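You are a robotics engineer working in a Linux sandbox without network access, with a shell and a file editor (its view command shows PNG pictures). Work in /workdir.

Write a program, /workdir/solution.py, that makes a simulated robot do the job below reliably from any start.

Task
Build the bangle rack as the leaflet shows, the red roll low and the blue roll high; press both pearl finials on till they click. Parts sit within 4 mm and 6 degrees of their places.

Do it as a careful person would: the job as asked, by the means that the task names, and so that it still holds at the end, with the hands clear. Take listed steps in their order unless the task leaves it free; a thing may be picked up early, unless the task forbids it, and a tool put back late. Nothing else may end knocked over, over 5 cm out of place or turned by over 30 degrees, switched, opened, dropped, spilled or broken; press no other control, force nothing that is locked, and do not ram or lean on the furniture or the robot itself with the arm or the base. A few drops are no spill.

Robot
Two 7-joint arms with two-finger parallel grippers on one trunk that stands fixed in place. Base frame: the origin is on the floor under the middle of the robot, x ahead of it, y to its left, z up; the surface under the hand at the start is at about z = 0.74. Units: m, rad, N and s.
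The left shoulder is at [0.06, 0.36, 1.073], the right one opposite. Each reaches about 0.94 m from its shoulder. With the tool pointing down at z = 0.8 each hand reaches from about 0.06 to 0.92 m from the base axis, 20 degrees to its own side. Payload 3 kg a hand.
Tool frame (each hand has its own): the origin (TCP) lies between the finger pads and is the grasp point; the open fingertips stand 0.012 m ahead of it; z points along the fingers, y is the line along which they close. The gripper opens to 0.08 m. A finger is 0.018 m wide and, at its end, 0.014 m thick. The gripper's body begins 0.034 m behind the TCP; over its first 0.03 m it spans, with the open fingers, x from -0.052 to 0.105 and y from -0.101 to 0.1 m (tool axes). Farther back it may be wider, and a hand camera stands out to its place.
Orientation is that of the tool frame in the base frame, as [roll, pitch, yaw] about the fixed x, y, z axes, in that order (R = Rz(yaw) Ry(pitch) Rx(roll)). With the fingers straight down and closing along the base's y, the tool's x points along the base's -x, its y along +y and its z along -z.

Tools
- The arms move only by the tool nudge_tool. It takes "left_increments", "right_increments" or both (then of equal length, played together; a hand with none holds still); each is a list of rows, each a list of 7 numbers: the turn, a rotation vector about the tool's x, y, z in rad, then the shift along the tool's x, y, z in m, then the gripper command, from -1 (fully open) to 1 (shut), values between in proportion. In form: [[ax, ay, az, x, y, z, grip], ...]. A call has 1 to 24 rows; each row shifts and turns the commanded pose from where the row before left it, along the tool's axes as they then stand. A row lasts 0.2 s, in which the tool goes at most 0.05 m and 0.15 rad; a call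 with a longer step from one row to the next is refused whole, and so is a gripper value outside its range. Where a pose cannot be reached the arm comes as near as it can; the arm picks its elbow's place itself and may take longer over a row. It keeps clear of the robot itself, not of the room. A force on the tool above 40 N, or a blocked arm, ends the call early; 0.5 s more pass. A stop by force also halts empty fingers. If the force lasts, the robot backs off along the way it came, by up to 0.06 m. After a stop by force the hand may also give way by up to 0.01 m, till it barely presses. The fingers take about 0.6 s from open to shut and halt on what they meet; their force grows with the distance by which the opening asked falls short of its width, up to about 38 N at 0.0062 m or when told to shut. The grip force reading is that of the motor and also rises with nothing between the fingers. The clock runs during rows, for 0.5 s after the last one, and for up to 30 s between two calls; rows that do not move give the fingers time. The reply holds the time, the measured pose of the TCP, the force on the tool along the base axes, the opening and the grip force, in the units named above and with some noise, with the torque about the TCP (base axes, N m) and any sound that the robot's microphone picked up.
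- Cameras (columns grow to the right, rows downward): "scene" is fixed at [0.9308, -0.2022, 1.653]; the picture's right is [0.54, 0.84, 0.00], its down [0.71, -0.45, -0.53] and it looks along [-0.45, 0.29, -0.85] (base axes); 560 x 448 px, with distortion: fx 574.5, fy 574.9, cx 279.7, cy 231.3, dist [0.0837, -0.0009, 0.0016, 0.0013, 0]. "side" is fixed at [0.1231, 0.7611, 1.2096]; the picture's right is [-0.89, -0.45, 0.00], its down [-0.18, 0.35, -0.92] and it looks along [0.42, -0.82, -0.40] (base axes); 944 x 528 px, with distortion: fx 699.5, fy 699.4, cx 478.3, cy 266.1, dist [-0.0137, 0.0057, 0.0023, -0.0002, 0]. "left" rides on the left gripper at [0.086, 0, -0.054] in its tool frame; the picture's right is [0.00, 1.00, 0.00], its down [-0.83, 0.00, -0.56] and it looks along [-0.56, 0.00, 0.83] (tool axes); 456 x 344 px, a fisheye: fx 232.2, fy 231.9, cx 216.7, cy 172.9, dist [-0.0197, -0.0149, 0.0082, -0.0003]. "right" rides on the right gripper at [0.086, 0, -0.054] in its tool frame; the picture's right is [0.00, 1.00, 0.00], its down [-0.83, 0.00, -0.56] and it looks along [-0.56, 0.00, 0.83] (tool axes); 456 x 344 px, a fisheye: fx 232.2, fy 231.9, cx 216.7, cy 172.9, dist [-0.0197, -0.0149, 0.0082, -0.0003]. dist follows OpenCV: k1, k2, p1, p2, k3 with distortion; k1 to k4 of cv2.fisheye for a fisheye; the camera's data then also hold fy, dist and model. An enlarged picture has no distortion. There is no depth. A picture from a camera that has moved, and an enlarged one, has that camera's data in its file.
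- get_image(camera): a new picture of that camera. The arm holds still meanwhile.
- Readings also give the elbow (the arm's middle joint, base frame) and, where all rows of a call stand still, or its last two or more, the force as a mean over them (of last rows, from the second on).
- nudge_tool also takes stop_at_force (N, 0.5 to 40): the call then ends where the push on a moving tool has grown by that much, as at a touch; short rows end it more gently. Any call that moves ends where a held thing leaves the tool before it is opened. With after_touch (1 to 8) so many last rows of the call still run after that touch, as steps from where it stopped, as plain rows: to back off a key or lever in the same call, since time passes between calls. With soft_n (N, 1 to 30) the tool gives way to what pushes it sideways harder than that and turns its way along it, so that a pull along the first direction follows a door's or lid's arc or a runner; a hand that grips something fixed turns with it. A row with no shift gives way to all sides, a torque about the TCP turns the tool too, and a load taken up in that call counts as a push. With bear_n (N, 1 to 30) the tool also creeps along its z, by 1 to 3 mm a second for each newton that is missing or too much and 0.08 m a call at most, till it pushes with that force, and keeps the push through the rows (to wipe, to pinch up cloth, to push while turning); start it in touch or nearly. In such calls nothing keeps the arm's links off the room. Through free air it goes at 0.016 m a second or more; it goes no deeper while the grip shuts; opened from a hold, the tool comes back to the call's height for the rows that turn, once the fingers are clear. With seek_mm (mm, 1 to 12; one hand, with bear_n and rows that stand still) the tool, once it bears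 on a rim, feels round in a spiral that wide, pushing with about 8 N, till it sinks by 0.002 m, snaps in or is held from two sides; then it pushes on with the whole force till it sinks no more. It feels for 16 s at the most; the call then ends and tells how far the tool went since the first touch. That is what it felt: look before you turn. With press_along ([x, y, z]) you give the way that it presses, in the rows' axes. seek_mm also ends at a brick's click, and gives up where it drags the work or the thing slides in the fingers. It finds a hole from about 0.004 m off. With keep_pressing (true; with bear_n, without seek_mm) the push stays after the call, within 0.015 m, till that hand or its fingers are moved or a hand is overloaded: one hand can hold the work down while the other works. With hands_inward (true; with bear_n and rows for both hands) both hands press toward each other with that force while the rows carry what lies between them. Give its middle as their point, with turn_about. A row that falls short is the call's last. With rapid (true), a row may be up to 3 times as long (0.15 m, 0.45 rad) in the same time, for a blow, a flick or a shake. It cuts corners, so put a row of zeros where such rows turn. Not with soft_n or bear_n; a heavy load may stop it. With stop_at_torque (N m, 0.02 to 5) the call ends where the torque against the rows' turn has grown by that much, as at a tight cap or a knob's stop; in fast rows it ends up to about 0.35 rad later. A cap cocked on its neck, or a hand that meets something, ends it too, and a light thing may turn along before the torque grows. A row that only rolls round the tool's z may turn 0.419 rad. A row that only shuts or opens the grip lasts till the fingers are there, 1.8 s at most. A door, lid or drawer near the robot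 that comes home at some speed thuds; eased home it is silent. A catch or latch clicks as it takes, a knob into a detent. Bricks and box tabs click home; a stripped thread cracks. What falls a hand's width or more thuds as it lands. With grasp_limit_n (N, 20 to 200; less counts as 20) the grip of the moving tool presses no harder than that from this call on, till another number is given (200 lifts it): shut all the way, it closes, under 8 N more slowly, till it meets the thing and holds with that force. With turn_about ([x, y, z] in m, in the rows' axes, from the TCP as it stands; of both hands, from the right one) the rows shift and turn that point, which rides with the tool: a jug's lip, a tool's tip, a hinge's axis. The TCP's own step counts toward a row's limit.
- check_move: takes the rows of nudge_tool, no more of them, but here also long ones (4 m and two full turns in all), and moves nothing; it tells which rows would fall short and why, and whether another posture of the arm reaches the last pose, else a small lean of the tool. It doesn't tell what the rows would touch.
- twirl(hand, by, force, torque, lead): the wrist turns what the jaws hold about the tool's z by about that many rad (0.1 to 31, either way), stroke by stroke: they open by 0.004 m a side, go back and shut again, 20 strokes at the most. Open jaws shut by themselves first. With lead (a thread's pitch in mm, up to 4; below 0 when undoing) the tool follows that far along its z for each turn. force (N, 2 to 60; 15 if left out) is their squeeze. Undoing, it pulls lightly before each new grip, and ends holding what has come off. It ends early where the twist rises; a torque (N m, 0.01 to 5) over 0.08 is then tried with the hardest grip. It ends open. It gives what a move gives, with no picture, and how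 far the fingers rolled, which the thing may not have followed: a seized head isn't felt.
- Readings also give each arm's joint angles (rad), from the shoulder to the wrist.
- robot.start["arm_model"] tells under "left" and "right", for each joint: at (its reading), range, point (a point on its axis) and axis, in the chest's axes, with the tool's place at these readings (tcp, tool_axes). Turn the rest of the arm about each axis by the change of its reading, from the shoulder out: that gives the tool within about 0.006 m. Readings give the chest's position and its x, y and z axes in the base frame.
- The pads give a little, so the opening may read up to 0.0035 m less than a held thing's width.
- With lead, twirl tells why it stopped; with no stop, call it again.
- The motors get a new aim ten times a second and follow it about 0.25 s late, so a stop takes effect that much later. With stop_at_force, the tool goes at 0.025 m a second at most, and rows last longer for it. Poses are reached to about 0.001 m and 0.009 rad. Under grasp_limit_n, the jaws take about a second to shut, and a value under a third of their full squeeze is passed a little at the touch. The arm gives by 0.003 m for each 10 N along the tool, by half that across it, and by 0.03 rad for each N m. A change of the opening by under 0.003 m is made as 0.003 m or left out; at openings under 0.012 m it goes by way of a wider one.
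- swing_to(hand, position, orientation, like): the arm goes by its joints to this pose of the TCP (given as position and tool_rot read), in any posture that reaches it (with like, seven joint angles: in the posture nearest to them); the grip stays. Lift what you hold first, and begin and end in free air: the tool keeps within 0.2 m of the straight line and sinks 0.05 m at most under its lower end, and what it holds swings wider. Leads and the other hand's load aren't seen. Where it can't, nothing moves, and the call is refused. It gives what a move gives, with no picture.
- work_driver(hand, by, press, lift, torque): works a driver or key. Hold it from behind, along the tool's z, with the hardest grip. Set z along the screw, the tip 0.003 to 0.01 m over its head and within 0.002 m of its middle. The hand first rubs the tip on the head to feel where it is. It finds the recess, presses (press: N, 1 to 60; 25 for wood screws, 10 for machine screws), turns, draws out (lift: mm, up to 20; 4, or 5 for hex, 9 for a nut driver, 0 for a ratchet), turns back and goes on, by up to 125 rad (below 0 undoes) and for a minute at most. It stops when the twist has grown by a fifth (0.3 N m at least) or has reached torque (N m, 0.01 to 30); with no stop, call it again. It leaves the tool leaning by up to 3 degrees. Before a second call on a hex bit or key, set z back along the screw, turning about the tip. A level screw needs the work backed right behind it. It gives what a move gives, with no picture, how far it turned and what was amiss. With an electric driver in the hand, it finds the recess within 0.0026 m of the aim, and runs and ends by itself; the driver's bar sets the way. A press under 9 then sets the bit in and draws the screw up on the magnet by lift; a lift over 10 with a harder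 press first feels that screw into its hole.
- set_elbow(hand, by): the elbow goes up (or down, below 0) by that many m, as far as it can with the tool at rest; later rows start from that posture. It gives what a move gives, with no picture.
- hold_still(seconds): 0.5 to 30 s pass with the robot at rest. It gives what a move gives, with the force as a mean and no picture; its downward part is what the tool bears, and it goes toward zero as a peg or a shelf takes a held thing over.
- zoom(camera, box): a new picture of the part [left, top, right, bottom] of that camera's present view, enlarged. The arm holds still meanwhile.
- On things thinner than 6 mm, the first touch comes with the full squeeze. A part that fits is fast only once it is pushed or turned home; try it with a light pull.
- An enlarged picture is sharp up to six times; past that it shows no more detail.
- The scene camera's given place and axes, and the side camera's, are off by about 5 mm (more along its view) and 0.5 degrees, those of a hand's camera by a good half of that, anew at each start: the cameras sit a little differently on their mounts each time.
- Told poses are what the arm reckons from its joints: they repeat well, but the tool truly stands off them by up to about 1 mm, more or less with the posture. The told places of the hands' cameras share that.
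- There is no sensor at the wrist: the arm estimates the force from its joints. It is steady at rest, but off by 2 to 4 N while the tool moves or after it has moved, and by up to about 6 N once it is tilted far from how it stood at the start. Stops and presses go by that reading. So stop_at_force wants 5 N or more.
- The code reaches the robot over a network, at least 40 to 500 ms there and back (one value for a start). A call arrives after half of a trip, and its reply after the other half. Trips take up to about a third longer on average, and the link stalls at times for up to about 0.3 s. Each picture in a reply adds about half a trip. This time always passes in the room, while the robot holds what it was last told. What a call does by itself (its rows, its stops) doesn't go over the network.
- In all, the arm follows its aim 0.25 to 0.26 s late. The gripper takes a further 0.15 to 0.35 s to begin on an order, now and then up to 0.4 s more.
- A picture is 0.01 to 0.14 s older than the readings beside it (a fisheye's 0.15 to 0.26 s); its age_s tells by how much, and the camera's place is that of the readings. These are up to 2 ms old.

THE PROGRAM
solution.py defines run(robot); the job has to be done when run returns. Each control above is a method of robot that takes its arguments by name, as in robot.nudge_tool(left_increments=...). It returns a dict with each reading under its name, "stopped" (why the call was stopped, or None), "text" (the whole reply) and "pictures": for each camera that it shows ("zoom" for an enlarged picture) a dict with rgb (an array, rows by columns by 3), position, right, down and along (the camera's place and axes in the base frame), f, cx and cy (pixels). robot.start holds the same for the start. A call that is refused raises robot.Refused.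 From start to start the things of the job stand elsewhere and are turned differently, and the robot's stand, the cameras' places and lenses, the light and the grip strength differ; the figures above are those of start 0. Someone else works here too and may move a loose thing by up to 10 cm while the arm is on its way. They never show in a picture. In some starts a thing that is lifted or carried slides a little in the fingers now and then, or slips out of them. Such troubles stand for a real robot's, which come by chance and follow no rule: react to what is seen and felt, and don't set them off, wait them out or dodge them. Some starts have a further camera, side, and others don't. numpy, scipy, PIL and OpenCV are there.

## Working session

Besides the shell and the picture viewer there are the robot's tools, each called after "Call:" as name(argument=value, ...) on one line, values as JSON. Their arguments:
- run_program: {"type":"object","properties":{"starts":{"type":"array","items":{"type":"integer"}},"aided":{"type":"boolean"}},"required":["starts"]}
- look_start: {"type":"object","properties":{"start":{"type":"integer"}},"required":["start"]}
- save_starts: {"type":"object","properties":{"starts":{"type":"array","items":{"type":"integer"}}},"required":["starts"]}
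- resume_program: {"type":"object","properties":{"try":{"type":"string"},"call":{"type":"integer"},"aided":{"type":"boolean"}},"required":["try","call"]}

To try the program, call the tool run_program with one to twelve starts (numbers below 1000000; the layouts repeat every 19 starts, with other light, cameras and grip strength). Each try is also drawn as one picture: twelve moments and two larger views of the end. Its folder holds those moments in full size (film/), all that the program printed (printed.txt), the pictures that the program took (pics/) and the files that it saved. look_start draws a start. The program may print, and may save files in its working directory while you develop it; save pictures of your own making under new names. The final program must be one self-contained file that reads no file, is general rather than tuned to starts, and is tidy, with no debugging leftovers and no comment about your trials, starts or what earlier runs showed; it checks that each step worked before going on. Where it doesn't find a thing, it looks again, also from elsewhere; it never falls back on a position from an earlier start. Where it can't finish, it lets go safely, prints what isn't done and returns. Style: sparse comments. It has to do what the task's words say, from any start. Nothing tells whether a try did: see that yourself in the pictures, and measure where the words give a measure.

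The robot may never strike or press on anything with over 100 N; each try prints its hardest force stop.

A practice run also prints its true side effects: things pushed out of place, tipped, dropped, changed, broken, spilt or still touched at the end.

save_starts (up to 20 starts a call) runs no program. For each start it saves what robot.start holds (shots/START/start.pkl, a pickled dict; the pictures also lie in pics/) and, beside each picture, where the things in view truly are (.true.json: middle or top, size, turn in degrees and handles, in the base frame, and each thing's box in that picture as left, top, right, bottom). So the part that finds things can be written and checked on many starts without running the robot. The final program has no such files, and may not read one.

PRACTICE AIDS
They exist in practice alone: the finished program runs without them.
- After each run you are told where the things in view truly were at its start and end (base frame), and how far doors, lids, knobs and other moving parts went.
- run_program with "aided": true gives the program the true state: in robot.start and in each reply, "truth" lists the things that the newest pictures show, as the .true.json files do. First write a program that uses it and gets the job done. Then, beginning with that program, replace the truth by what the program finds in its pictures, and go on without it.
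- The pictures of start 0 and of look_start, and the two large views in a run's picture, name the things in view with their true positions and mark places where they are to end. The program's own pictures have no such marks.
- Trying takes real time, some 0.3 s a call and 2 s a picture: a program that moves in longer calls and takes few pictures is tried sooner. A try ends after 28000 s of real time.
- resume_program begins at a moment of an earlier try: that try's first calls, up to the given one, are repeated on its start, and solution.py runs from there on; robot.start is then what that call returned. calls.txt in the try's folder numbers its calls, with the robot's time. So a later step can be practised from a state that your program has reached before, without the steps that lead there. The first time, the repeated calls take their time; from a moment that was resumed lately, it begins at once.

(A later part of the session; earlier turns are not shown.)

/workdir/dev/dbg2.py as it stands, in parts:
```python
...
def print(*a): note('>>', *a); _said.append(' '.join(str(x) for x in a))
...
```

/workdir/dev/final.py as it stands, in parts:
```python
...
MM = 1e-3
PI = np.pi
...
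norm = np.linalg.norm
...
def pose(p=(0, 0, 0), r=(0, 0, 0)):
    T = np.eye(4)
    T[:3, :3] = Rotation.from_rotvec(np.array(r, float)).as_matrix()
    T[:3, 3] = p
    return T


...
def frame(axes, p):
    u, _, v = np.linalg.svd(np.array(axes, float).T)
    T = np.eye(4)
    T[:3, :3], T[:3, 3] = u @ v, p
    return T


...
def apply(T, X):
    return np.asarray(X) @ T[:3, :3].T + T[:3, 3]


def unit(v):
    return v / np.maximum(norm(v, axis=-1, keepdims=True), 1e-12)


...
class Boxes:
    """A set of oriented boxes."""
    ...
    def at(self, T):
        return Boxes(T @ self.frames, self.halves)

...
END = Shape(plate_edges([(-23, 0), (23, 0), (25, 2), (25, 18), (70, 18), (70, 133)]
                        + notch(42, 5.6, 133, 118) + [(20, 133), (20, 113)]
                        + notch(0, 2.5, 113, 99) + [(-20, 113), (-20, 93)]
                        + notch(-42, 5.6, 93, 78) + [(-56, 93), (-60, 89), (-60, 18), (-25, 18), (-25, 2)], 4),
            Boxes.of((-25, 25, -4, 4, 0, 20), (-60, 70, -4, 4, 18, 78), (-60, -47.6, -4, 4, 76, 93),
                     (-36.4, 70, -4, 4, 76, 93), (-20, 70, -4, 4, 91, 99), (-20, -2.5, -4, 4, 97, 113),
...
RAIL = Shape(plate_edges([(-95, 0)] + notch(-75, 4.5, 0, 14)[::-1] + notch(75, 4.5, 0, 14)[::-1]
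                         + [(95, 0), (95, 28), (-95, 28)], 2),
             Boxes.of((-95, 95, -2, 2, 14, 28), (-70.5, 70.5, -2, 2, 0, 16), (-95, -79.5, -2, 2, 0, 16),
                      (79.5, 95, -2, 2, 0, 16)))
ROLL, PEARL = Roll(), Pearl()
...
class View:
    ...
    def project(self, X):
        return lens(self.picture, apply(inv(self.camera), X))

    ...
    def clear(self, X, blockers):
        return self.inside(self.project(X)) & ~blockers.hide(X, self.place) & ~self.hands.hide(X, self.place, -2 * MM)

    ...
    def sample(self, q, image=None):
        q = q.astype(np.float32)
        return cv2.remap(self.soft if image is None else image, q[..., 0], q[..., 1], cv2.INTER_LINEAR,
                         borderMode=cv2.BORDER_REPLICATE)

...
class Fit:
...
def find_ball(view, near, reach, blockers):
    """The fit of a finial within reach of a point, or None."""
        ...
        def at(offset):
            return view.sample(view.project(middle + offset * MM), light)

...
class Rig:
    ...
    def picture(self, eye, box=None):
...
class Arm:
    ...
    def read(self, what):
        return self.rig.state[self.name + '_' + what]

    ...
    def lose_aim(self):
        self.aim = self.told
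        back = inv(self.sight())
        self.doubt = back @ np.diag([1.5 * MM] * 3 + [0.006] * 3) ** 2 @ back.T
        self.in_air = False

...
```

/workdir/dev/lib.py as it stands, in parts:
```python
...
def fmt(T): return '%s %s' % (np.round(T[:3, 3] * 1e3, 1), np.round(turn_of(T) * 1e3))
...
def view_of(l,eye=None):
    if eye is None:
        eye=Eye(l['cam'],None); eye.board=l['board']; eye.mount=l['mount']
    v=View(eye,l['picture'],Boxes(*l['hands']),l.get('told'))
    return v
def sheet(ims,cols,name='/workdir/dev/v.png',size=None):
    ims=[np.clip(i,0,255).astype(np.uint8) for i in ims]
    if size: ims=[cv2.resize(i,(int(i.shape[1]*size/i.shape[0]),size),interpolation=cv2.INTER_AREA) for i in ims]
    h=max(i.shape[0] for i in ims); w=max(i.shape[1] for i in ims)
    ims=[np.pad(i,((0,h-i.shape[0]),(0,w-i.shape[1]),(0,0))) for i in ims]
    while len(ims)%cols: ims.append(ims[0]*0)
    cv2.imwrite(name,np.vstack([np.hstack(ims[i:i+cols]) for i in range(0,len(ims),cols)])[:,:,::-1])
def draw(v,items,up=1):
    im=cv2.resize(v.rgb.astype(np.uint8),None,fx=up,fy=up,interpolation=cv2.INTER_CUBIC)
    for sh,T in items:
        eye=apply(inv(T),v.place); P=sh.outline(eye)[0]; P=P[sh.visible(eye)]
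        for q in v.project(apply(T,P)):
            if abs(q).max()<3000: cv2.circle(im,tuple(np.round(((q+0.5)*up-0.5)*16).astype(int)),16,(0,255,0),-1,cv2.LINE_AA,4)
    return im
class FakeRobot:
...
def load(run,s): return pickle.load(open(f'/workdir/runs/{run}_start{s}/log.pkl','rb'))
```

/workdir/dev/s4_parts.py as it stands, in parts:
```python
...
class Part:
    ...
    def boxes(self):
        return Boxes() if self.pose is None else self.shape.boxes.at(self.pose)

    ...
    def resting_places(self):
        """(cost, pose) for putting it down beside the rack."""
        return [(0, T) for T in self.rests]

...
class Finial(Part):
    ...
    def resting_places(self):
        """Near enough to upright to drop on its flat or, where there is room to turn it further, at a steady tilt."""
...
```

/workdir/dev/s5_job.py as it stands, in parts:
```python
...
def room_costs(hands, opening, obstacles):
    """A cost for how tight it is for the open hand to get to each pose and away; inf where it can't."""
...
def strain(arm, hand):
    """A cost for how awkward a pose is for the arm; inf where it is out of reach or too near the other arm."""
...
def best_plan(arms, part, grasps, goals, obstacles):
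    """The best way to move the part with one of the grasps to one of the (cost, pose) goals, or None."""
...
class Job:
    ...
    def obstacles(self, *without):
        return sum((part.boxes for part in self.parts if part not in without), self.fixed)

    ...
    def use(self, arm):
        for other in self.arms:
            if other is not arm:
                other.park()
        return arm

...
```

```bash
cd /workdir/dev; sed -n '1,/done: left end/p' ../runs/016_start17/notes.txt | cut -c1-230 | tail -n +10 | head -22; grep -n "trouble" ../runs/016_start17/notes.txt | head -3 | cut -c1-300; cat > t14b.py <<'EOF'
from lib import *
SH={'end':END,'rail':RAIL,'roll':ROLL,'finial':PEARL}
ims=[]
for spec in sys.argv[1:]:
  run,s,idx=spec.split(':'); L=load(run,int(s))
  for i in [int(a) for a in idx.split(',')]:
    l=L[i]; v=view_of(l); nxt=L[min(i+1,len(L)-1)]
    items=[]
    for k,(n,T) in enumerate(l['parts']):
        if T is None: continue
        if l['held']==k and l['held'] is not None:
            g=nxt['grip']; T=l['arms'][l['cam']][0]@g
        items.append((SH[n.split()[-1]],T))
    im=draw(v,items); cv2.putText(im,s+':'+str(i),(3,14),0,0.5,(255,255,0),1); ims.append(im)
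sheet(ims,min(4,len(ims)),size=340)
EOF
python3 t14b.py 016:15:132,133,134,156 016:9:83,84 016:6:104,105,106,110,111,112
```

```text
      hole n2 tilt 69 dark 0.000 h 8.5 miss 0.4
#72 t104 study_finial True finial L18 sh 1.00 est [121.5 -32.5   8.5] err [-0.5  0.5  0.5] yaw 151.0 tilt 0 hole 0.0
#72 t104 spot True finial L18 sh 1.00 est [121.5 -32.5   8.5] err [-0.5  0.5  0.5] yaw 151.0 tilt 0
      hole n2 tilt 126 dark 0.000 h 9.1 miss 0.1
#82 t124 study_finial True finial L20 sh 1.00 est [147.7  88.   -2.9] err [-1.3 -0.   0.1] yaw -157.0 tilt 15 hole 0.0
#82 t124 spot True finial L20 sh 1.00 est [147.7  88.   -2.9] err [-1.3 -0.   0.1] yaw -157.0 tilt 15
      hole n2 tilt 68 dark 0.000 h 8.0 miss 0.3
#90 t141 study_finial True finial L22 sh 1.00 est [121.5 -32.4   8. ] err [-0.5  0.6 -0. ] yaw 151.0 tilt 0 hole 0.0
#90 take finial right c0.81 hand [121.5 -32.4  13.3   1.3   0.    0. ] w0.034 to [  20. -235.] t0
#102 t158 check_hold finial L24 sh 1.00 est [122.1 -32.2  37.9] err [ 0.1  0.8 -0.1] yaw 150.0 tilt 1 tool [122.1 -32.6  43.5] F [ 0.2 -0.6 -1.7] w 0.0164 grip [-0.5  0.1  5.6]
#105 t165 check_hold finial L25 sh 1.00 est [  20.1 -235.3   17.9] err [ 0.1 -0.3 -0.1] yaw 150.0 tilt 1 tool [  20.2 -235.6   23.4] F [-0.7 -0.6 -1.6] w 0.0164 grip [-0.2  0.2  5.5]
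#106 t167 touch True tool [  20.1 -235.8   13.3] F [-0.9 -0.3 -0.9]
      hole n2 tilt 70 dark 0.000 h 7.1 miss 0.1
#116 t178 study_finial True finial L27 sh 1.00 est [  20.4 -234.9    7.1] err [ 1.4  1.1 -0.9] yaw 150.0 tilt 0 hole 0.0
      hole n2 tilt 122 dark 0.000 h 9.4 miss 0.2
#126 t200 study_finial True finial L29 sh 1.00 est [147.8  88.2  -2.6] err [-1.2  0.2  0.4] yaw -157.0 tilt 15 hole 0.0
#126 take finial left c2.93 hand [150.4  88.1   4.7   0.    0.    0. ] w0.024 to [ 50. 390.] t0
>> trouble: the finial is no longer where it lay
#134 t216 recover 
#134 t216 clear_ahead 
#143 t229 study True left end L32 sh 0.85 est [ 45.9 149.6  71.2] err [ 0.9 -0.4  1.2] yaw -90.0 tilt 0 off 85.2
#143 take left end left c0.21 hand [ 67.9 149.6 104.2   0.   -0.   -0.2] w0.030 to [ 0. 75.] t0
27:>> trouble: the finial is no longer where it lay
74:>> trouble: the right hand was stopped: stopped in row 4 (right hand): the held thing left the tool; the commanded pose is now the measured one
102:>> trouble: there is no room to take the finial
```

View /workdir/dev/v.png

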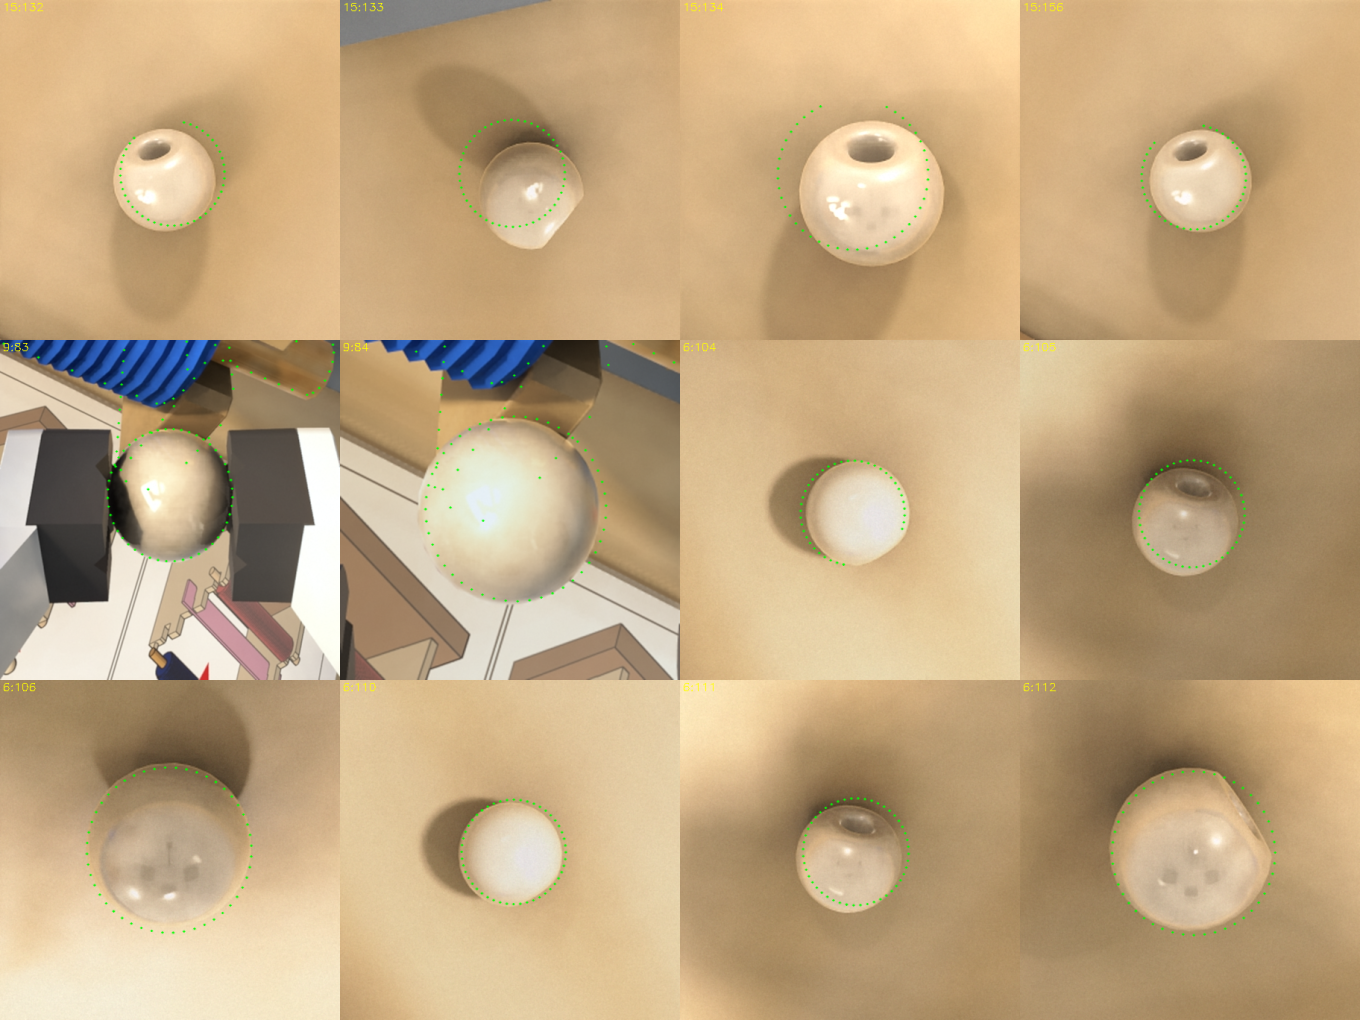

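```bash
cd /workdir/dev; cat > t20.py <<'EOF'
# dataset of finial close-ups
from lib import *
import os
D=[]
SH={'end':END,'rail':RAIL,'roll':ROLL,'finial':PEARL}
for f in sorted(glob.glob('/workdir/runs/01[4-9]_start*/log.pkl')+glob.glob('/workdir/runs/0[2-9]*_start*/log.pkl')):
    L=pickle.load(open(f,'rb'))
    for i,l in enumerate(L):
        if l['cam']=='scene' or l['picture'].get('model')=='fisheye' or not l.get('truth') or l.get('P') is None: continue
        v=view_of(l)
        mid=v.camera
        span=v.size[0]/v.picture['f']
        if span>0.55: continue
        held=l['held'] is not None and l['held']>=5
        for t in l['truth']:
            if t['name']!='pearl finial': continue
            p=np.array(t['centre'])-l['P']; q=v.project(p)
            if not (np.abs(q/v.size-0.5)<0.36).all(): continue
            parts=[(n,T) for k,(n,T) in enumerate(l['parts']) if T is not None and not (k>=5 and norm(T[:3,3]-p)<0.03)]
            pic=dict(l['picture']); pic['rgb']=np.asarray(pic['rgb']).astype(np.uint8)
            D.append(dict(src=f.split('/')[-2],i=i,n=l['n'],cam=l['cam'],picture=pic,told=l['told'],board=l['board'],mount=l['mount'],hands=l['hands'],p=p,t=t,held=held,parts=parts,fixed=l['fixed']))
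pickle.dump(D,open('fin2.pkl','wb')); print(len(D),sum(d['held'] for d in D)); print(D[0]['t'], D[0]['picture']['rgb'].shape)
EOF
python3 t20.py; cat > t21.py <<'EOF'
from lib import *
D=[d for d in pickle.load(open('fin2.pkl','rb')) if not d['held']]
SH={'end':END,'rail':RAIL,'roll':ROLL,'finial':PEARL}
if len(sys.argv)>1: exec(open(sys.argv[1]).read())
rng=np.random.default_rng(0); R=[]; bad=[]
t0=time.time()
for k,d in enumerate(D):
    v=view_of(d); b=sum((SH[n.split()[-1]].boxes.at(T) for n,T in d['parts']),Boxes(*d['fixed']))
    p=d['p'].copy(); p[2]-=1e-3*np.cos(np.radians(d['t']['tilt']))
    f=find_ball(v,p+rng.normal(0,2e-3,3),12*MM,b)
    ray=unit(p-v.place); e=norm(np.cross(f.middle-p,ray))*1e3; r=(norm(f.middle-v.place)/norm(p-v.place)-1)
    R.append((e,r,f.score,f.share,f.count))
    if e>3 or f.score<0.3 or f.share<0.6 or abs(r)>0.06:
        im=draw(v,[(PEARL,frame([[1,0,0],[0,1,0],[0,0,1]],f.middle)@pose(r=(0,0,0)))]); cv2.putText(im,'%s:%d e%.1f r%.2f sc%.2f sh%.2f'%(d['src'][-2:],d['i'],e,r,f.score,f.share),(3,14),0,0.55,(0,0,255),2); bad.append(im)
R=np.array(R); print(len(D),'bad',len(bad),'time',time.time()-t0); print('pct',np.percentile(np.abs(R),[1,5,50,95,99],axis=0).round(2))
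if bad: sheet(bad[:24],6,size=230)
EOF
python3 t21.py
```

```text
428 113
{'name': 'pearl finial', 'centre': [0.491, 0.296, 0.748], 'size': [0.018, 0.018, 0.016], 'yaw': 59.0, 'tilt': 143, 'foot_top_z': [0.736, 0.76]} (456, 456, 3)
315 bad 21 time 6.443131685256958
pct [[ 0.12  0.    0.33  0.73 35.7 ]
 [ 0.26  0.    0.44  0.81 48.  ]
 [ 0.87  0.    0.72  1.   48.  ]
 [ 3.42  0.01  0.86  1.   48.  ]
 [ 5.09  0.01  0.9   1.   48.  ]]
```

View /workdir/dev/v.png

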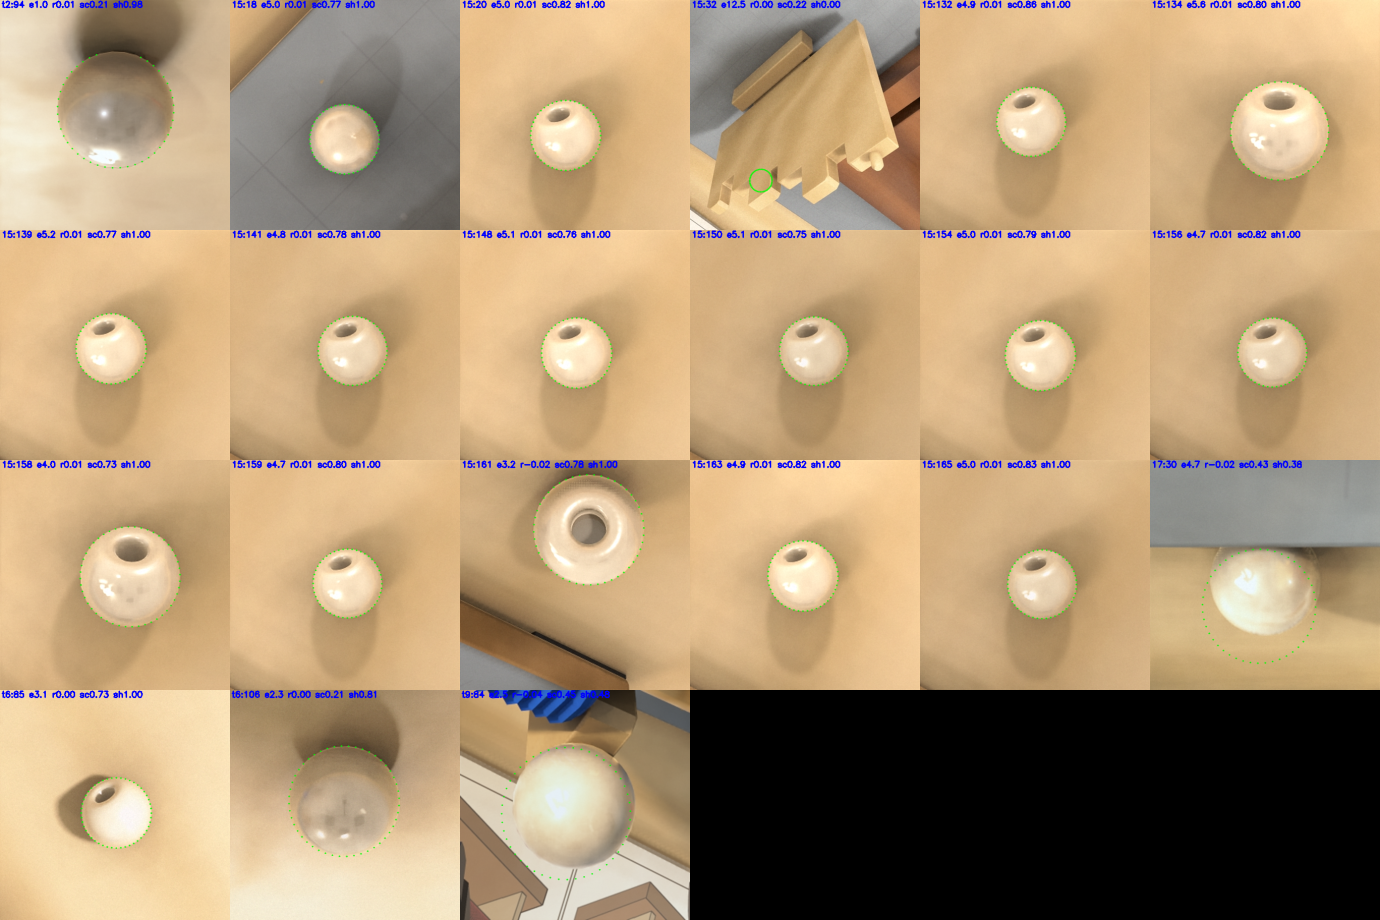

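```bash
cd /workdir/runs; grep -H " calibrate " 01[56]_start*/notes.txt | cut -c1-120; sed -n 1,22p 016_start15/notes.txt | cut -c1-160
```

```text
015_start1/notes.txt:#25 t42 calibrate left sh 0.97 board [-0.1  0.5 -0.3] [-0.  0.  2.]
015_start1/notes.txt:#55 t91 calibrate right sh 0.93 board [0.2 0.1 1.1] [ 0.  0. -2.]
015_start11/notes.txt:#26 t36 calibrate left sh 0.90 board [ 0.2 -0.4  0.8] [-0. -0.  2.]
015_start11/notes.txt:#56 t78 calibrate right sh 0.91 board [-1.1  0.3 -0.3] [-1.  0.  1.]
015_start12/notes.txt:#25 t37 calibrate left sh 0.94 board [-0.3  0.3  0.6] [ 0.  0. -1.]
015_start12/notes.txt:#55 t82 calibrate right sh 0.93 board [-0.3  0.5  0.2] [0. 0. 4.]
015_start2/notes.txt:#25 t40 calibrate left sh 0.95 board [0.3 0.  0.3] [ 0. -0.  2.]
015_start2/notes.txt:#55 t85 calibrate right sh 0.90 board [0.1 0.4 0.7] [ 0. -0. -1.]
016_start10/notes.txt:#25 t42 calibrate left sh 0.83 board [-1.2 -0.8  0.7] [-1.  1. -2.]
016_start10/notes.txt:#55 t92 calibrate right sh 0.87 board [-0.9  1.3  0.7] [-0.  0.  2.]
016_start13/notes.txt:#25 t36 calibrate left sh 0.96 board [0.  0.7 0.5] [0. 0. 1.]
016_start13/notes.txt:#55 t77 calibrate right sh 0.95 board [-0.4  0.4  0.1] [ 0. -0. -2.]
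016_start14/notes.txt:#25 t38 calibrate left sh 0.98 board [ 0.1  0.2 -0.1] [ 0.  0. -1.]
016_start14/notes.txt:#55 t83 calibrate right sh 0.92 board [0.6 1.  0.1] [ 0. -0.  4.]
016_start15/notes.txt:#25 t44 calibrate left sh 0.83 board [ 0.   0.4 10.9] [ 0. -0.  1.]
016_start15/notes.txt:#55 t94 calibrate right sh 0.96 board [-0.3  0.5  0.1] [-0. -0. -0.]
016_start17/notes.txt:#25 t36 calibrate left sh 0.96 board [-0.3  0.2  0.1] [0. 0. 4.]
016_start17/notes.txt:#55 t78 calibrate right sh 0.94 board [0.2 0.1 0.6] [ 0. -0. -3.]
016_start3/notes.txt:#25 t35 calibrate left sh 0.87 board [-0.1  1.2 -0.9] [-0.  0.  1.]
016_start3/notes.txt:#55 t76 calibrate right sh 0.93 board [-0.7  0.4 -0.1] [-0.  0.  1.]
016_start4/notes.txt:#25 t43 calibrate left sh 0.96 board [-0.3  0.4  0.3] [-0.  1.  3.]
016_start4/notes.txt:#55 t94 calibrate right sh 0.93 board [0.1 0.6 0.3] [0. 0. 3.]
016_start5/notes.txt:#26 t38 calibrate left sh 0.98 board [ 0.2 -0.1  1.2] [ 1.  0. -3.]
016_start5/notes.txt:#56 t77 calibrate right sh 0.91 board [ 0.2 -0.2  0.5] [-0.  0. -2.]
016_start6/notes.txt:#25 t38 calibrate left sh 0.97 board [ 0.6 -0.1  1.1] [-0.  0.  3.]
016_start6/notes.txt:#55 t86 calibrate right sh 0.92 board [ 0.1 -0.1  1. ] [-0. -0. -6.]
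016_start7/notes.txt:#25 t40 calibrate left sh 0.96 board [0.8 0.4 0.8] [ 0. -0.  0.]
016_start7/notes.txt:#55 t87 calibrate right sh 0.95 board [-0.2 -0.  -0.1] [ 0.  0. -4.]
016_start8/notes.txt:#25 t40 calibrate left sh 0.97 board [-0.2 -0.7  1. ] [ 0.  0. -3.]
016_start8/notes.txt:#55 t85 calibrate right sh 0.93 board [-0.4  0.1  0.5] [ 0. -0.  2.]
016_start9/notes.txt:#25 t35 calibrate left sh 0.97 board [-0.8 -0.4 -0.3] [-0.  0. -2.]
016_start9/notes.txt:#55 t75 calibrate right sh 0.94 board [ 0.3 -0.6 -0.6] [0. 0. 1.]
#23 t40 touch True tool [-0.7 -0.1 44.7] F [ 0.1 -0.2 -0.3]
#25 t44 calibrate left sh 0.83 board [ 0.   0.4 10.9] [ 0. -0.  1.]
#53 t91 touch True tool [ 0.1  0.7 33.8] F [ 0.5  0.4 -0.2]
#55 t94 calibrate right sh 0.96 board [-0.3  0.5  0.1] [-0. -0. -0.]
#63 t106 spot True left end L16 sh 0.34 est [ 45.3 148.4  71.5] err [ 0.3 -1.6  1.5] yaw -90.0 tilt 0
#63 t106 spot True right end L16 sh 0.71 est [  35.2 -150.7   70.7] err [ 0.2 -0.7  0.7] yaw 90.0 tilt 0
#63 t106 spot False tie rail L16 sh 0.50 
#63 t106 spot True red roll L16 sh 0.19 est [-45.5 204.7  12.5] err [ 1.5 -4.3 -2.5] yaw -12.0 tilt 15
#63 t106 spot True blue roll L16 sh 0.21 est [ -63.  -273.8   13.3] err [-0.  -0.8 -1.7] yaw 87.0 tilt 11
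#63 t106 spot False tie rail L16 sh 0.50 
#67 t116 spot True tie rail L17 sh 1.00 est [-108.    -1.4   14.1] err [ 2.  -1.4  0.1] yaw -90.0 tilt 0
      hole n2 tilt 67 dark 0.000 h 11.8 miss 0.9
#76 t136 study_finial True finial L19 sh 1.00 est [107.9 -97.5  11.8] err [-2.1  3.5  3.8] yaw 60.0 tilt 0 hole 0.0
#76 t136 spot True finial L19 sh 1.00 est [107.9 -97.5  11.8] err [-2.1  3.5  3.8] yaw 60.0 tilt 0
      hole n2 tilt 116 dark 2.624 h 12.4 miss 1.7
#86 t154 study_finial True finial L21 sh 0.88 est [ 84.1 318.4   0.4] err [ 2.1 -2.6  4.4] yaw 47.0 tilt 120 hole 120.0
#86 t154 spot True finial L21 sh 0.88 est [ 84.1 318.4   0.4] err [ 2.1 -2.6  4.4] yaw 47.0 tilt 120
#86 t154 clear_ahead  cpu3.2
#96 t174 study True left end L23 sh 0.94 est [ 45.  149.7  70.7] err [ 0.  -0.3  0.7] yaw -90.0 tilt 0 off 85.1
#96 take left end left c0.21 hand [ 67.  149.8 103.7  -0.   -0.   -0.2] w0.030 to [ 0. 75.] t0
#106 t188 check_hold left end L25 sh 0.95 est [ 43.2 149.6  99.2] err [-1.8 -1.4 -0.8] yaw -90.0 tilt 0 tool [ 65.9 149.9 133.3] F [-0.6 -0.6 -0.6] w 0.0078 gri
#109 t192 check_hold left end L26 sh 0.97 est [  4.9  74.7 113.4] err [-2.1 -0.3 -0.6] yaw -90.0 tilt 0 tool [ 27.6  75.2 147.5] F [ 1.6 -0.7 -1.4] w 0.0078 gri
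```

```bash
cd /workdir/dev; cat t8.py | head -40; cat > t22.py <<'EOF'
from lib import *
def job_from(run,s,i):
    L=load(run,s); l=L[i]
    job=Job(FakeRobot(s%19))
    for a in job.arms:
        tool,w,cit,board,mount=l['arms'][a.name]; a.eye.board=board; a.eye.mount=mount
        T=board@tool; job.rig.state[a.name+'_position']=T[:3,3]; job.rig.state[a.name+'_tool_rot']=Rotation.from_matrix(T[:3,:3]).as_euler('xyz'); job.rig.state[a.name+'_width']=w; a.lose_aim()
    for p,(n,T) in zip(job.parts,l['parts']): p.pose=T
    job.fixed=Boxes(*l['fixed'])
    if l['held'] is not None: job.held=(job.arms[l['cam']=='right'],job.parts[l['held']]); job.grip=l['grip']
    return job,L
if __name__=='__main__':
    job,L=job_from('016',6,126)
    arm,part=job.held
    print(strain(arm,arm.tool),len(job.resting_places(part)),part.tilt, room_costs(np.array([arm.tool]),0.03,job.obstacles(part)))
    p=best_plan([arm], part, [(0.0, arm.tool, part.opening)], job.resting_places(part), job.obstacles(part)); print(p and fmt(p.goal))
EOF
python3 t22.py
```

```text
# offline planner test on the 19 layouts, from truth
from lib import *
def setup(n):
    job=Job(FakeRobot(n)); tr=[]
    for f in glob.glob(f'/workdir/shots/{n}/**/*.true.json',recursive=True):
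        d=json.load(open(f)); tr+= d if isinstance(d,list) else d['things']
    P=np.array([t for t in tr if t['name']=='rack plinth'][0]['centre'])-[0,0,.011]
    for a in job.arms: a.eye.board=pose(P); a.parked=True
    def uniq(name):
        o=[]
        for t in tr:
            c=np.array(t['centre'])-P
            if t['name']==name and all(norm(c-x[0])>.01 for x in o): o.append((c,np.radians(t['yaw']),t['tilt']))
        return sorted(o,key=lambda x:-x[0][1])
    job.ends[0].pose=HOLDERS[0]; job.ends[1].pose=HOLDERS[3]; job.rail.pose=Rail.rests[0]
    for r,(c,y,_) in zip(job.rolls,uniq('bangle roll')): r.pose=placed(*c,y)
    for r,(c,y,t) in zip(job.finials,uniq('pearl finial')):
        t=np.radians(t if t>30 else 0); r.lay((c[0],c[1],surface_at(c)+(0.009 if t else 0.0075)),np.array([np.sin(t)*np.cos(y),np.sin(t)*np.sin(y),-np.cos(t)]))
    lf=uniq('bangle rack leaflet')
    if lf: c,y,_=lf[0]; job.fixed+=LEAFLET.at(placed(c[0],c[1],TABLE,y+PI/2)@pose((-0.095,0,0)))
    return job
def ps(p): return 'NONE' if p is None else '%s%.1f'%(p.arm.name[0].upper(),p.cost)
def simulate(job):
    out=[]
    def set_aside(part):
        p=job.plan_aside(part)
        if p is None: raise Trouble('no room '+part.name)
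        part.pose=p.goal
        s='[%s>%s%s'%(part.name[:3],ps(p),np.round(p.goal[:2,3]*1e3).astype(int))
        if isinstance(part,Finial):
            s+='t%.0f'%np.degrees(part.tilt)
            if part.tilt<.5: part.lay(part.middle)
        out.append(s+']')
    job.set_aside=set_aside; job.locate=lambda part:None
    try:
        for part in job.parts:
            if part.pose is None: out.append('?'); continue
            if isinstance(part,Finial): p=job.stand_up(part)
            else:
                job.clear_ahead(); p=job.plan_build(part)
0.08943159231176785 120 0.004238179876958374 [0.]
[  20. -235.    7.] [0. 0. 0.]
```

```bash
cd /workdir/runs; sed -n '/done: red/,/done: blue/p' 016_start14/notes.txt | cut -c1-170 | grep -v recover| head -16; echo; sed -n '/done: tie/,/done: finial/p' 016_start4/notes.txt | cut -c1-250 | grep -v -E "recover|seen_goal|touch|hole n"| head -36; echo;  sed -n 68,84p 016_start17/notes.txt | cut -c1-200
```

```text
>> done: red roll
#261 t411 clear_ahead  cpu3.3
#271 t431 study True blue roll L59 sh 0.61 est [  -3.8 -296.2    8.3] err [ 3.2 -1.2 -4.7] yaw 82.0 tilt 15 off 327.3
#271 take blue roll right c0.79 hand [  -5.6 -307.8    5.9    1.4    0.    -0.1] w0.050 to [42.  0.] t0
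>> trouble: the blue roll is no longer where it lay
#282 t447 spot True blue roll L61 sh 0.28 est [  -7.1 -294.6    6. ] err [-0.1  0.4 -7. ] yaw 82.0 tilt 15
#290 t459 study True blue roll L63 sh 0.63 est [  -4.5 -296.2    9.6] err [ 2.5 -1.2 -3.4] yaw 82.0 tilt 15 off 327.2
#290 take blue roll right c0.80 hand [  -4.6 -296.6   12.6    1.4    0.    -0.1] w0.050 to [42.  0.] t0
>> trouble: the blue roll is no longer where it lay
#299 t472 spot True blue roll L65 sh 0.25 est [  -7.  -294.7    5.1] err [-0.   0.3 -7.9] yaw 82.0 tilt 15
#307 t484 study True blue roll L67 sh 0.61 est [  -3.5 -296.4    8.2] err [ 3.5 -1.4 -4.8] yaw 82.0 tilt 15 off 327.5
#307 take blue roll right c1.09 hand [  -7.3 -319.8    4.3    1.4    0.    -0.1] w0.050 to [42.  0.] t0
>> trouble: the blue roll is no longer where it lay
#318 t500 spot True blue roll L69 sh 0.24 est [  -6.9 -294.4    5.4] err [ 0.1  0.6 -7.6] yaw 82.0 tilt 15
#326 t512 study True blue roll L71 sh 0.87 est [  -8.1 -295.3   13.4] err [-1.1 -0.3  0.4] yaw 82.0 tilt 15 off 325.9
#326 take blue roll right c0.79 hand [  -6.4 -283.4   14.2    1.4    0.    -0.2] w0.050 to [42.  0.] t0

>> done: tie rail
#216 t413 clear_ahead  cpu19.3
#226 t454 study True red roll L49 sh 0.95 est [ 96.  399.5   4.2] err [ 1.  -0.5  1.2] yaw 169.0 tilt 170 off 517.3
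#226 take red roll left c1.18 hand [ 96.  399.5   3.2  -0.2   0.   -0. ] w0.050 to [-42.   0.] t30
>> trouble: the red roll is no longer where it lay
#237 t471 spot True red roll L51 sh 0.00 est [143.4 430.8   0.8] err [ 1.4 -1.2 -2.2] yaw 90.0 tilt 3
#245 t485 study True red roll L53 sh 0.96 est [143.3 431.3   4. ] err [ 1.3 -0.7  1. ] yaw 90.0 tilt 3 off 476.8
#245 take red roll left c0.99 hand [143.3 431.3   3.   -1.6   0.    0. ] w0.050 to [-42.   0.] t30
#257 t504 check_hold red roll L55 sh 0.90 est [143.8 431.6  33.4] err [ 1.8 -0.4 -0.6] yaw 90.0 tilt 1 tool [143.4 431.7  32.6] F [ 0.   0.6 -0.7] w 0.0275 grip [-0.1  0.4 -0.8]
#261 t513 check_hold red roll L56 sh 0.91 est [-41.3  -0.5 129.4] err [ 0.7 -0.5  0.4] yaw 90.0 tilt 24 tool [-41.2  -0.4 128. ] F [ 0.1  1.5 -2.4] w 0.0275 grip [-0.1  0.5 -1.3]
#267 t522 check_hold red roll L58 sh 0.96 est [-41.8   0.2  87.3] err [0.2 0.2 0.3] yaw 90.0 tilt 24 tool [-41.7   0.3  85.9] F [-1.   1.3 -0.2] w 0.0273 grip [-0.   0.5 -1.3]
#280 t542 study True red roll L60 sh 0.99 est [-41.2  -0.4  87.7] err [ 0.8 -0.4  0.7] yaw 90.0 tilt 20 off 1.3
>> done: red roll
#280 t542 clear_ahead  cpu17.9
#290 t579 study True blue roll L62 sh 0.61 est [  37.9 -288.    10. ] err [ 1.9 -1.  -4. ] yaw 70.0 tilt 12 off 313.7
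#290 take blue roll right c0.84 hand [  37.7 -287.7    9.     1.2    0.2   -0.2] w0.050 to [42.  0.] t10
>> trouble: the blue roll is no longer where it lay
#299 t593 spot True blue roll L64 sh 0.40 est [  36.1 -286.2    8.1] err [ 0.1  0.8 -5.9] yaw 70.0 tilt 12
#307 t607 study True blue roll L66 sh 0.96 est [  34.6 -287.4   14.7] err [-1.4 -0.4  0.7] yaw 70.0 tilt 12 off 310.9
#307 take blue roll right c0.88 hand [  30.4 -298.3   11.7    1.2    0.2   -0.2] w0.050 to [42.  0.] t10
#317 t622 check_hold blue roll L68 sh 0.88 est [  34.7 -286.8   43.7] err [-0.3  0.2 -0.3] yaw 70.0 tilt 13 tool [  30.6 -297.9   41.6] F [-0.1  0.  -2.1] w 0.0275 grip [-12.    0.1  -0.1]
#320 t629 check_hold blue roll L69 sh 0.95 est [ 42.3   0.8 169.7] err [ 0.3 -0.2 -0.3] yaw 90.0 tilt 18 tool [ 42.3 -11.2 169.5] F [ 0.1  0.8 -1.4] w 0.0275 grip [-12.    0.   -0.3]
#326 t637 check_hold blue roll L71 sh 0.96 est [ 41.2  -1.4 127.1] err [ 0.2 -1.4  0.1] yaw 90.0 tilt 18 tool [ 41.2 -11.8 126.9] F [-0.1 -0.3 -0.5] w 0.0275 grip [-10.4   0.   -0.3]
#336 t656 study True blue roll L73 sh 0.90 est [ 41.8  -0.3 127.6] err [-0.2 -1.3  0.6] yaw 90.0 tilt 11 off 0.8
>> done: blue roll
#346 t675 study_finial True finial L75 sh 1.00 est [-113.   218.7    8.1] err [ 1.  -0.3  0.1] yaw 107.0 tilt 0 hole 0.0
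#346 take finial right c1.49 hand [-113.   218.7   13.3    2.6    0.     0. ] w0.034 to [ 60. -75.] t0
   #350 nudge_tool ['right hand out of reach, approached as far as the arm can: row 18 (row 18: the arm would meet the other arm; short by 0.02 m and 0.087 rad)']
   #352 nudge_tool ['right hand out of reach, approached as far as the arm can: row 1 (row 1: the arm would meet the other arm; short by 0.026 m and 0.105 rad)']
   #354 nudge_tool ['right hand out of reach, approached as far as the arm can: row 1 (row 1: the arm would meet the other arm; short by 0.026 m and 0.105 rad)']
>> trouble: the right hand does not reach its aim
#365 t714 study_finial True finial L77 sh 1.00 est [-113.   218.7    8.4] err [ 1.  -0.3  0.4] yaw 107.0 tilt 0 hole 0.0
#365 take finial left c1.14 hand [-110.6  219.4   15.3    0.3    0.     0.4] w0.034 to [60. 75.] t0
#377 t738 check_hold finial L79 sh 0.96 est [-113.   219.7   39.1] err [ 1.   0.7 -0.9] yaw 107.0 tilt 4 tool [-110.9  220.    45.6] F [0.1 2.  0.6] w 0.0168 grip [-0.2  0.2  6.8]
#380 t744 check_hold finial L80 sh 0.96 est [ 60.2  74.6 166.1] err [ 0.2 -0.4  0.1] yaw 107.0 tilt 4 tool [ 62.4  74.9 172.5] F [-0.9 -0.5  0.3] w 0.0168 grip [-0.1  0.3  6.7]
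#386 t752 check_hold finial L82 sh 1.00 est [ 61.   74.9 146.3] err [ 1.  -0.1 -0.7] yaw 107.0 tilt 4 tool [ 63.2  75.1 152.8] F [0.8 2.1 1.5] w 0.0168 grip [-0.2  0.4  6.8]

>> done: red roll
#308 t466 clear_ahead 
#318 t484 study True blue roll L68 sh 0.95 est [   1.7 -393.9    4. ] err [0.7 0.1 1. ] yaw 155.0 tilt 130 off 479.4
#318 take blue roll right c0.70 hand [   1.7 -393.9    3.     2.7    0.     0. ] w0.050 to [42.  0.] t0
#330 t504 check_hold blue roll L70 sh 0.86 est [   0.8 -394.6   33.3] err [ 0.8 -0.6  0.3] yaw 155.0 tilt 131 tool [   1.5 -394.7   32.1] F [-0.2  0.2 -1.5] w 0.0272 grip [-0.7  0.2 -1.2]
   #331 nudge_tool ['stopped in row 4 (right hand): the held thing left the tool; the commanded pose is now the measured one']
>> trouble: the right hand was stopped: stopped in row 4 (right hand): the held thing left the tool; the commanded pose is now the measured one
#333 t508 recover 
#337 t515 spot True blue roll L71 sh 0.77 est [  -6.1 -411.2    1. ] err [ 1.9 -0.2 -2. ] yaw 155.0 tilt 79
#345 t527 study True blue roll L73 sh 0.93 est [  -6.4 -410.7    3.6] err [1.6 0.3 0.6] yaw 155.0 tilt 79 off 497.5
#345 take blue roll right c0.74 hand [  -6.4 -410.7    2.6    2.7    0.     0. ] w0.050 to [42.  0.] t0
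#357 t547 check_hold blue roll L75 sh 0.91 est [  -7.  -410.6   32.4] err [ 1.  -0.6 -0.6] yaw 155.0 tilt 78 tool [  -6.6 -410.6   31.4] F [-0.4  0.9 -1.8] w 0.0272 grip [-0.4  0.1 -1. ]
#360 t554 check_hold blue roll L76 sh 0.96 est [ 41.1  -0.2 169.5] err [ 0.1 -0.2 -0.5] yaw 90.0 tilt 78 tool [ 41.2  -0.5 168.4] F [-0.5  0.8 -0.6] w 0.0272 grip [-0.3  0.1 -1.1]
#361 t554 seen_goal L77 sh 0.79 shift [-0.1 -0.   0. ]
#364 t560 touch True tool [ 42.8  -0.1 125.7] F [-0.5  0.4  0.6]
#366 t561 check_hold blue roll L78 sh 1.00 est [ 42.7   0.1 126.6] err [-0.3  0.1 -0.4] yaw 90.0 tilt 78 tool [ 42.8   0.  125.8] F [-0.4  0.4  0. ] w 0.0272 grip [-0.1  0.1 -0.8]
#376 t575 study True blue roll L80 sh 0.97 est [ 42.3  -0.4 127.3] err [ 0.3 -0.4  0.3] yaw 90.0 tilt 79 off 0.6
```

```bash
cd /workdir/dev; cat > t23.py <<'EOF'
from lib import *
import matplotlib; matplotlib.use('Agg')
EOF
python3 t23.py 2>&1 | tail -1; cat > t23.py <<'EOF'
from lib import *
SH={'end':END,'rail':RAIL,'roll':ROLL,'finial':PEARL}
C={k:[] for k in 'end rail red blue plinth board'.split()}
rng=np.random.default_rng(0)
for f in sorted(glob.glob('/workdir/runs/01[56]_start*/log.pkl')):
    L=pickle.load(open(f,'rb'))
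    for l in L[17:75]:
        if l['cam']=='scene' or any(T is None for n,T in l['parts'][:5]) or l['held'] is not None: continue
        v=view_of(l); P=[T for n,T in l['parts']]
        allb=sum((SH[n.split()[-1]].boxes.at(T) for n,T in l['parts'] if T is not None),Boxes(*l['fixed']))
        def add(k,X,n):
            ok=v.clear(X+n*0.002,allb)&(np.sum(unit(v.place-X)*n,-1)>0.25)
            if ok.any(): C[k].append(v.sample(v.project(X[ok])[None])[0])
        for s in (1,-1):
            for T in P[:2]: add('end',apply(T,np.c_[rng.uniform(-.05,.06,8),np.full(8,s*.004),rng.uniform(.03,.07,8)]),s*T[:3,1])
            T=P[2]; add('rail',apply(T,np.c_[rng.uniform(-.06,.06,8),np.full(8,s*.002),rng.uniform(.006,.022,8)]),s*T[:3,1])
        for k,T in (('red',P[3]),('blue',P[4])):
            a=rng.uniform(0,2*PI,20); n=np.c_[0*a,np.cos(a),np.sin(a)]; add(k,apply(T,n*.015+np.c_[rng.uniform(-.06,.06,20),0*a,0*a]),n@T[:3,:3].T)
        add('plinth',np.c_[rng.uniform(-.06,.06,20),rng.uniform(-.06,.06,20),np.full(20,.022)],np.array([0,0,1.]))
        add('board',np.c_[rng.uniform(-.13,.13,30),rng.uniform(-.27,.27,30),np.full(30,0)],np.array([0,0,1.]))
im=np.full((600,600,3),255,np.uint8)
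col=dict(end=(200,160,0),rail=(255,0,255),red=(255,0,0),blue=(0,0,255),plinth=(90,40,0),board=(0,160,160))
for k in C:
    c=np.concatenate(C[k])+4; rg=np.log(c[:,0]/c[:,1]); bg=np.log(c[:,2]/c[:,1])
    print(k,len(c),'r/g',np.exp(np.percentile(rg,[2,10,50,90,98])).round(2),'b/g',np.exp(np.percentile(bg,[2,10,50,90,98])).round(2))
    for x,y in zip(rg[:6000:],bg[:6000]): cv2.circle(im,(int(200+x*250),int(300-y*300)),0,col[k],-1)
    for x,y in list(zip(rg,bg))[::3]: cv2.circle(im,(int(200+x*250),int(300-y*300)),0,col[k],-1)
cv2.line(im,(200,0),(200,600),(0,0,0)); cv2.line(im,(0,300),(600,300),(0,0,0))
sheet([im],1)
EOF
python3 t23.py
```

```text
ModuleNotFoundError: No module named 'matplotlib'
end 1572 r/g [1.05 1.14 1.24 1.33 1.4 ] b/g [0.59 0.63 0.68 0.74 0.77]
rail 822 r/g [1.68 1.91 2.08 2.25 2.32] b/g [1.06 1.2  1.32 1.44 1.51]
red 932 r/g [ 1.19  3.27  6.08  7.72 11.59] b/g [0.72 0.8  0.93 1.02 1.16]
blue 860 r/g [0.37 0.41 0.46 0.76 1.13] b/g [0.9  1.64 2.07 2.21 2.33]
plinth 2723 r/g [1.08 1.24 1.44 1.63 1.76] b/g [0.54 0.61 0.74 0.87 0.98]
board 1549 r/g [0.92 0.94 1.   1.07 1.28] b/g [0.78 0.93 1.   1.06 1.08]
```

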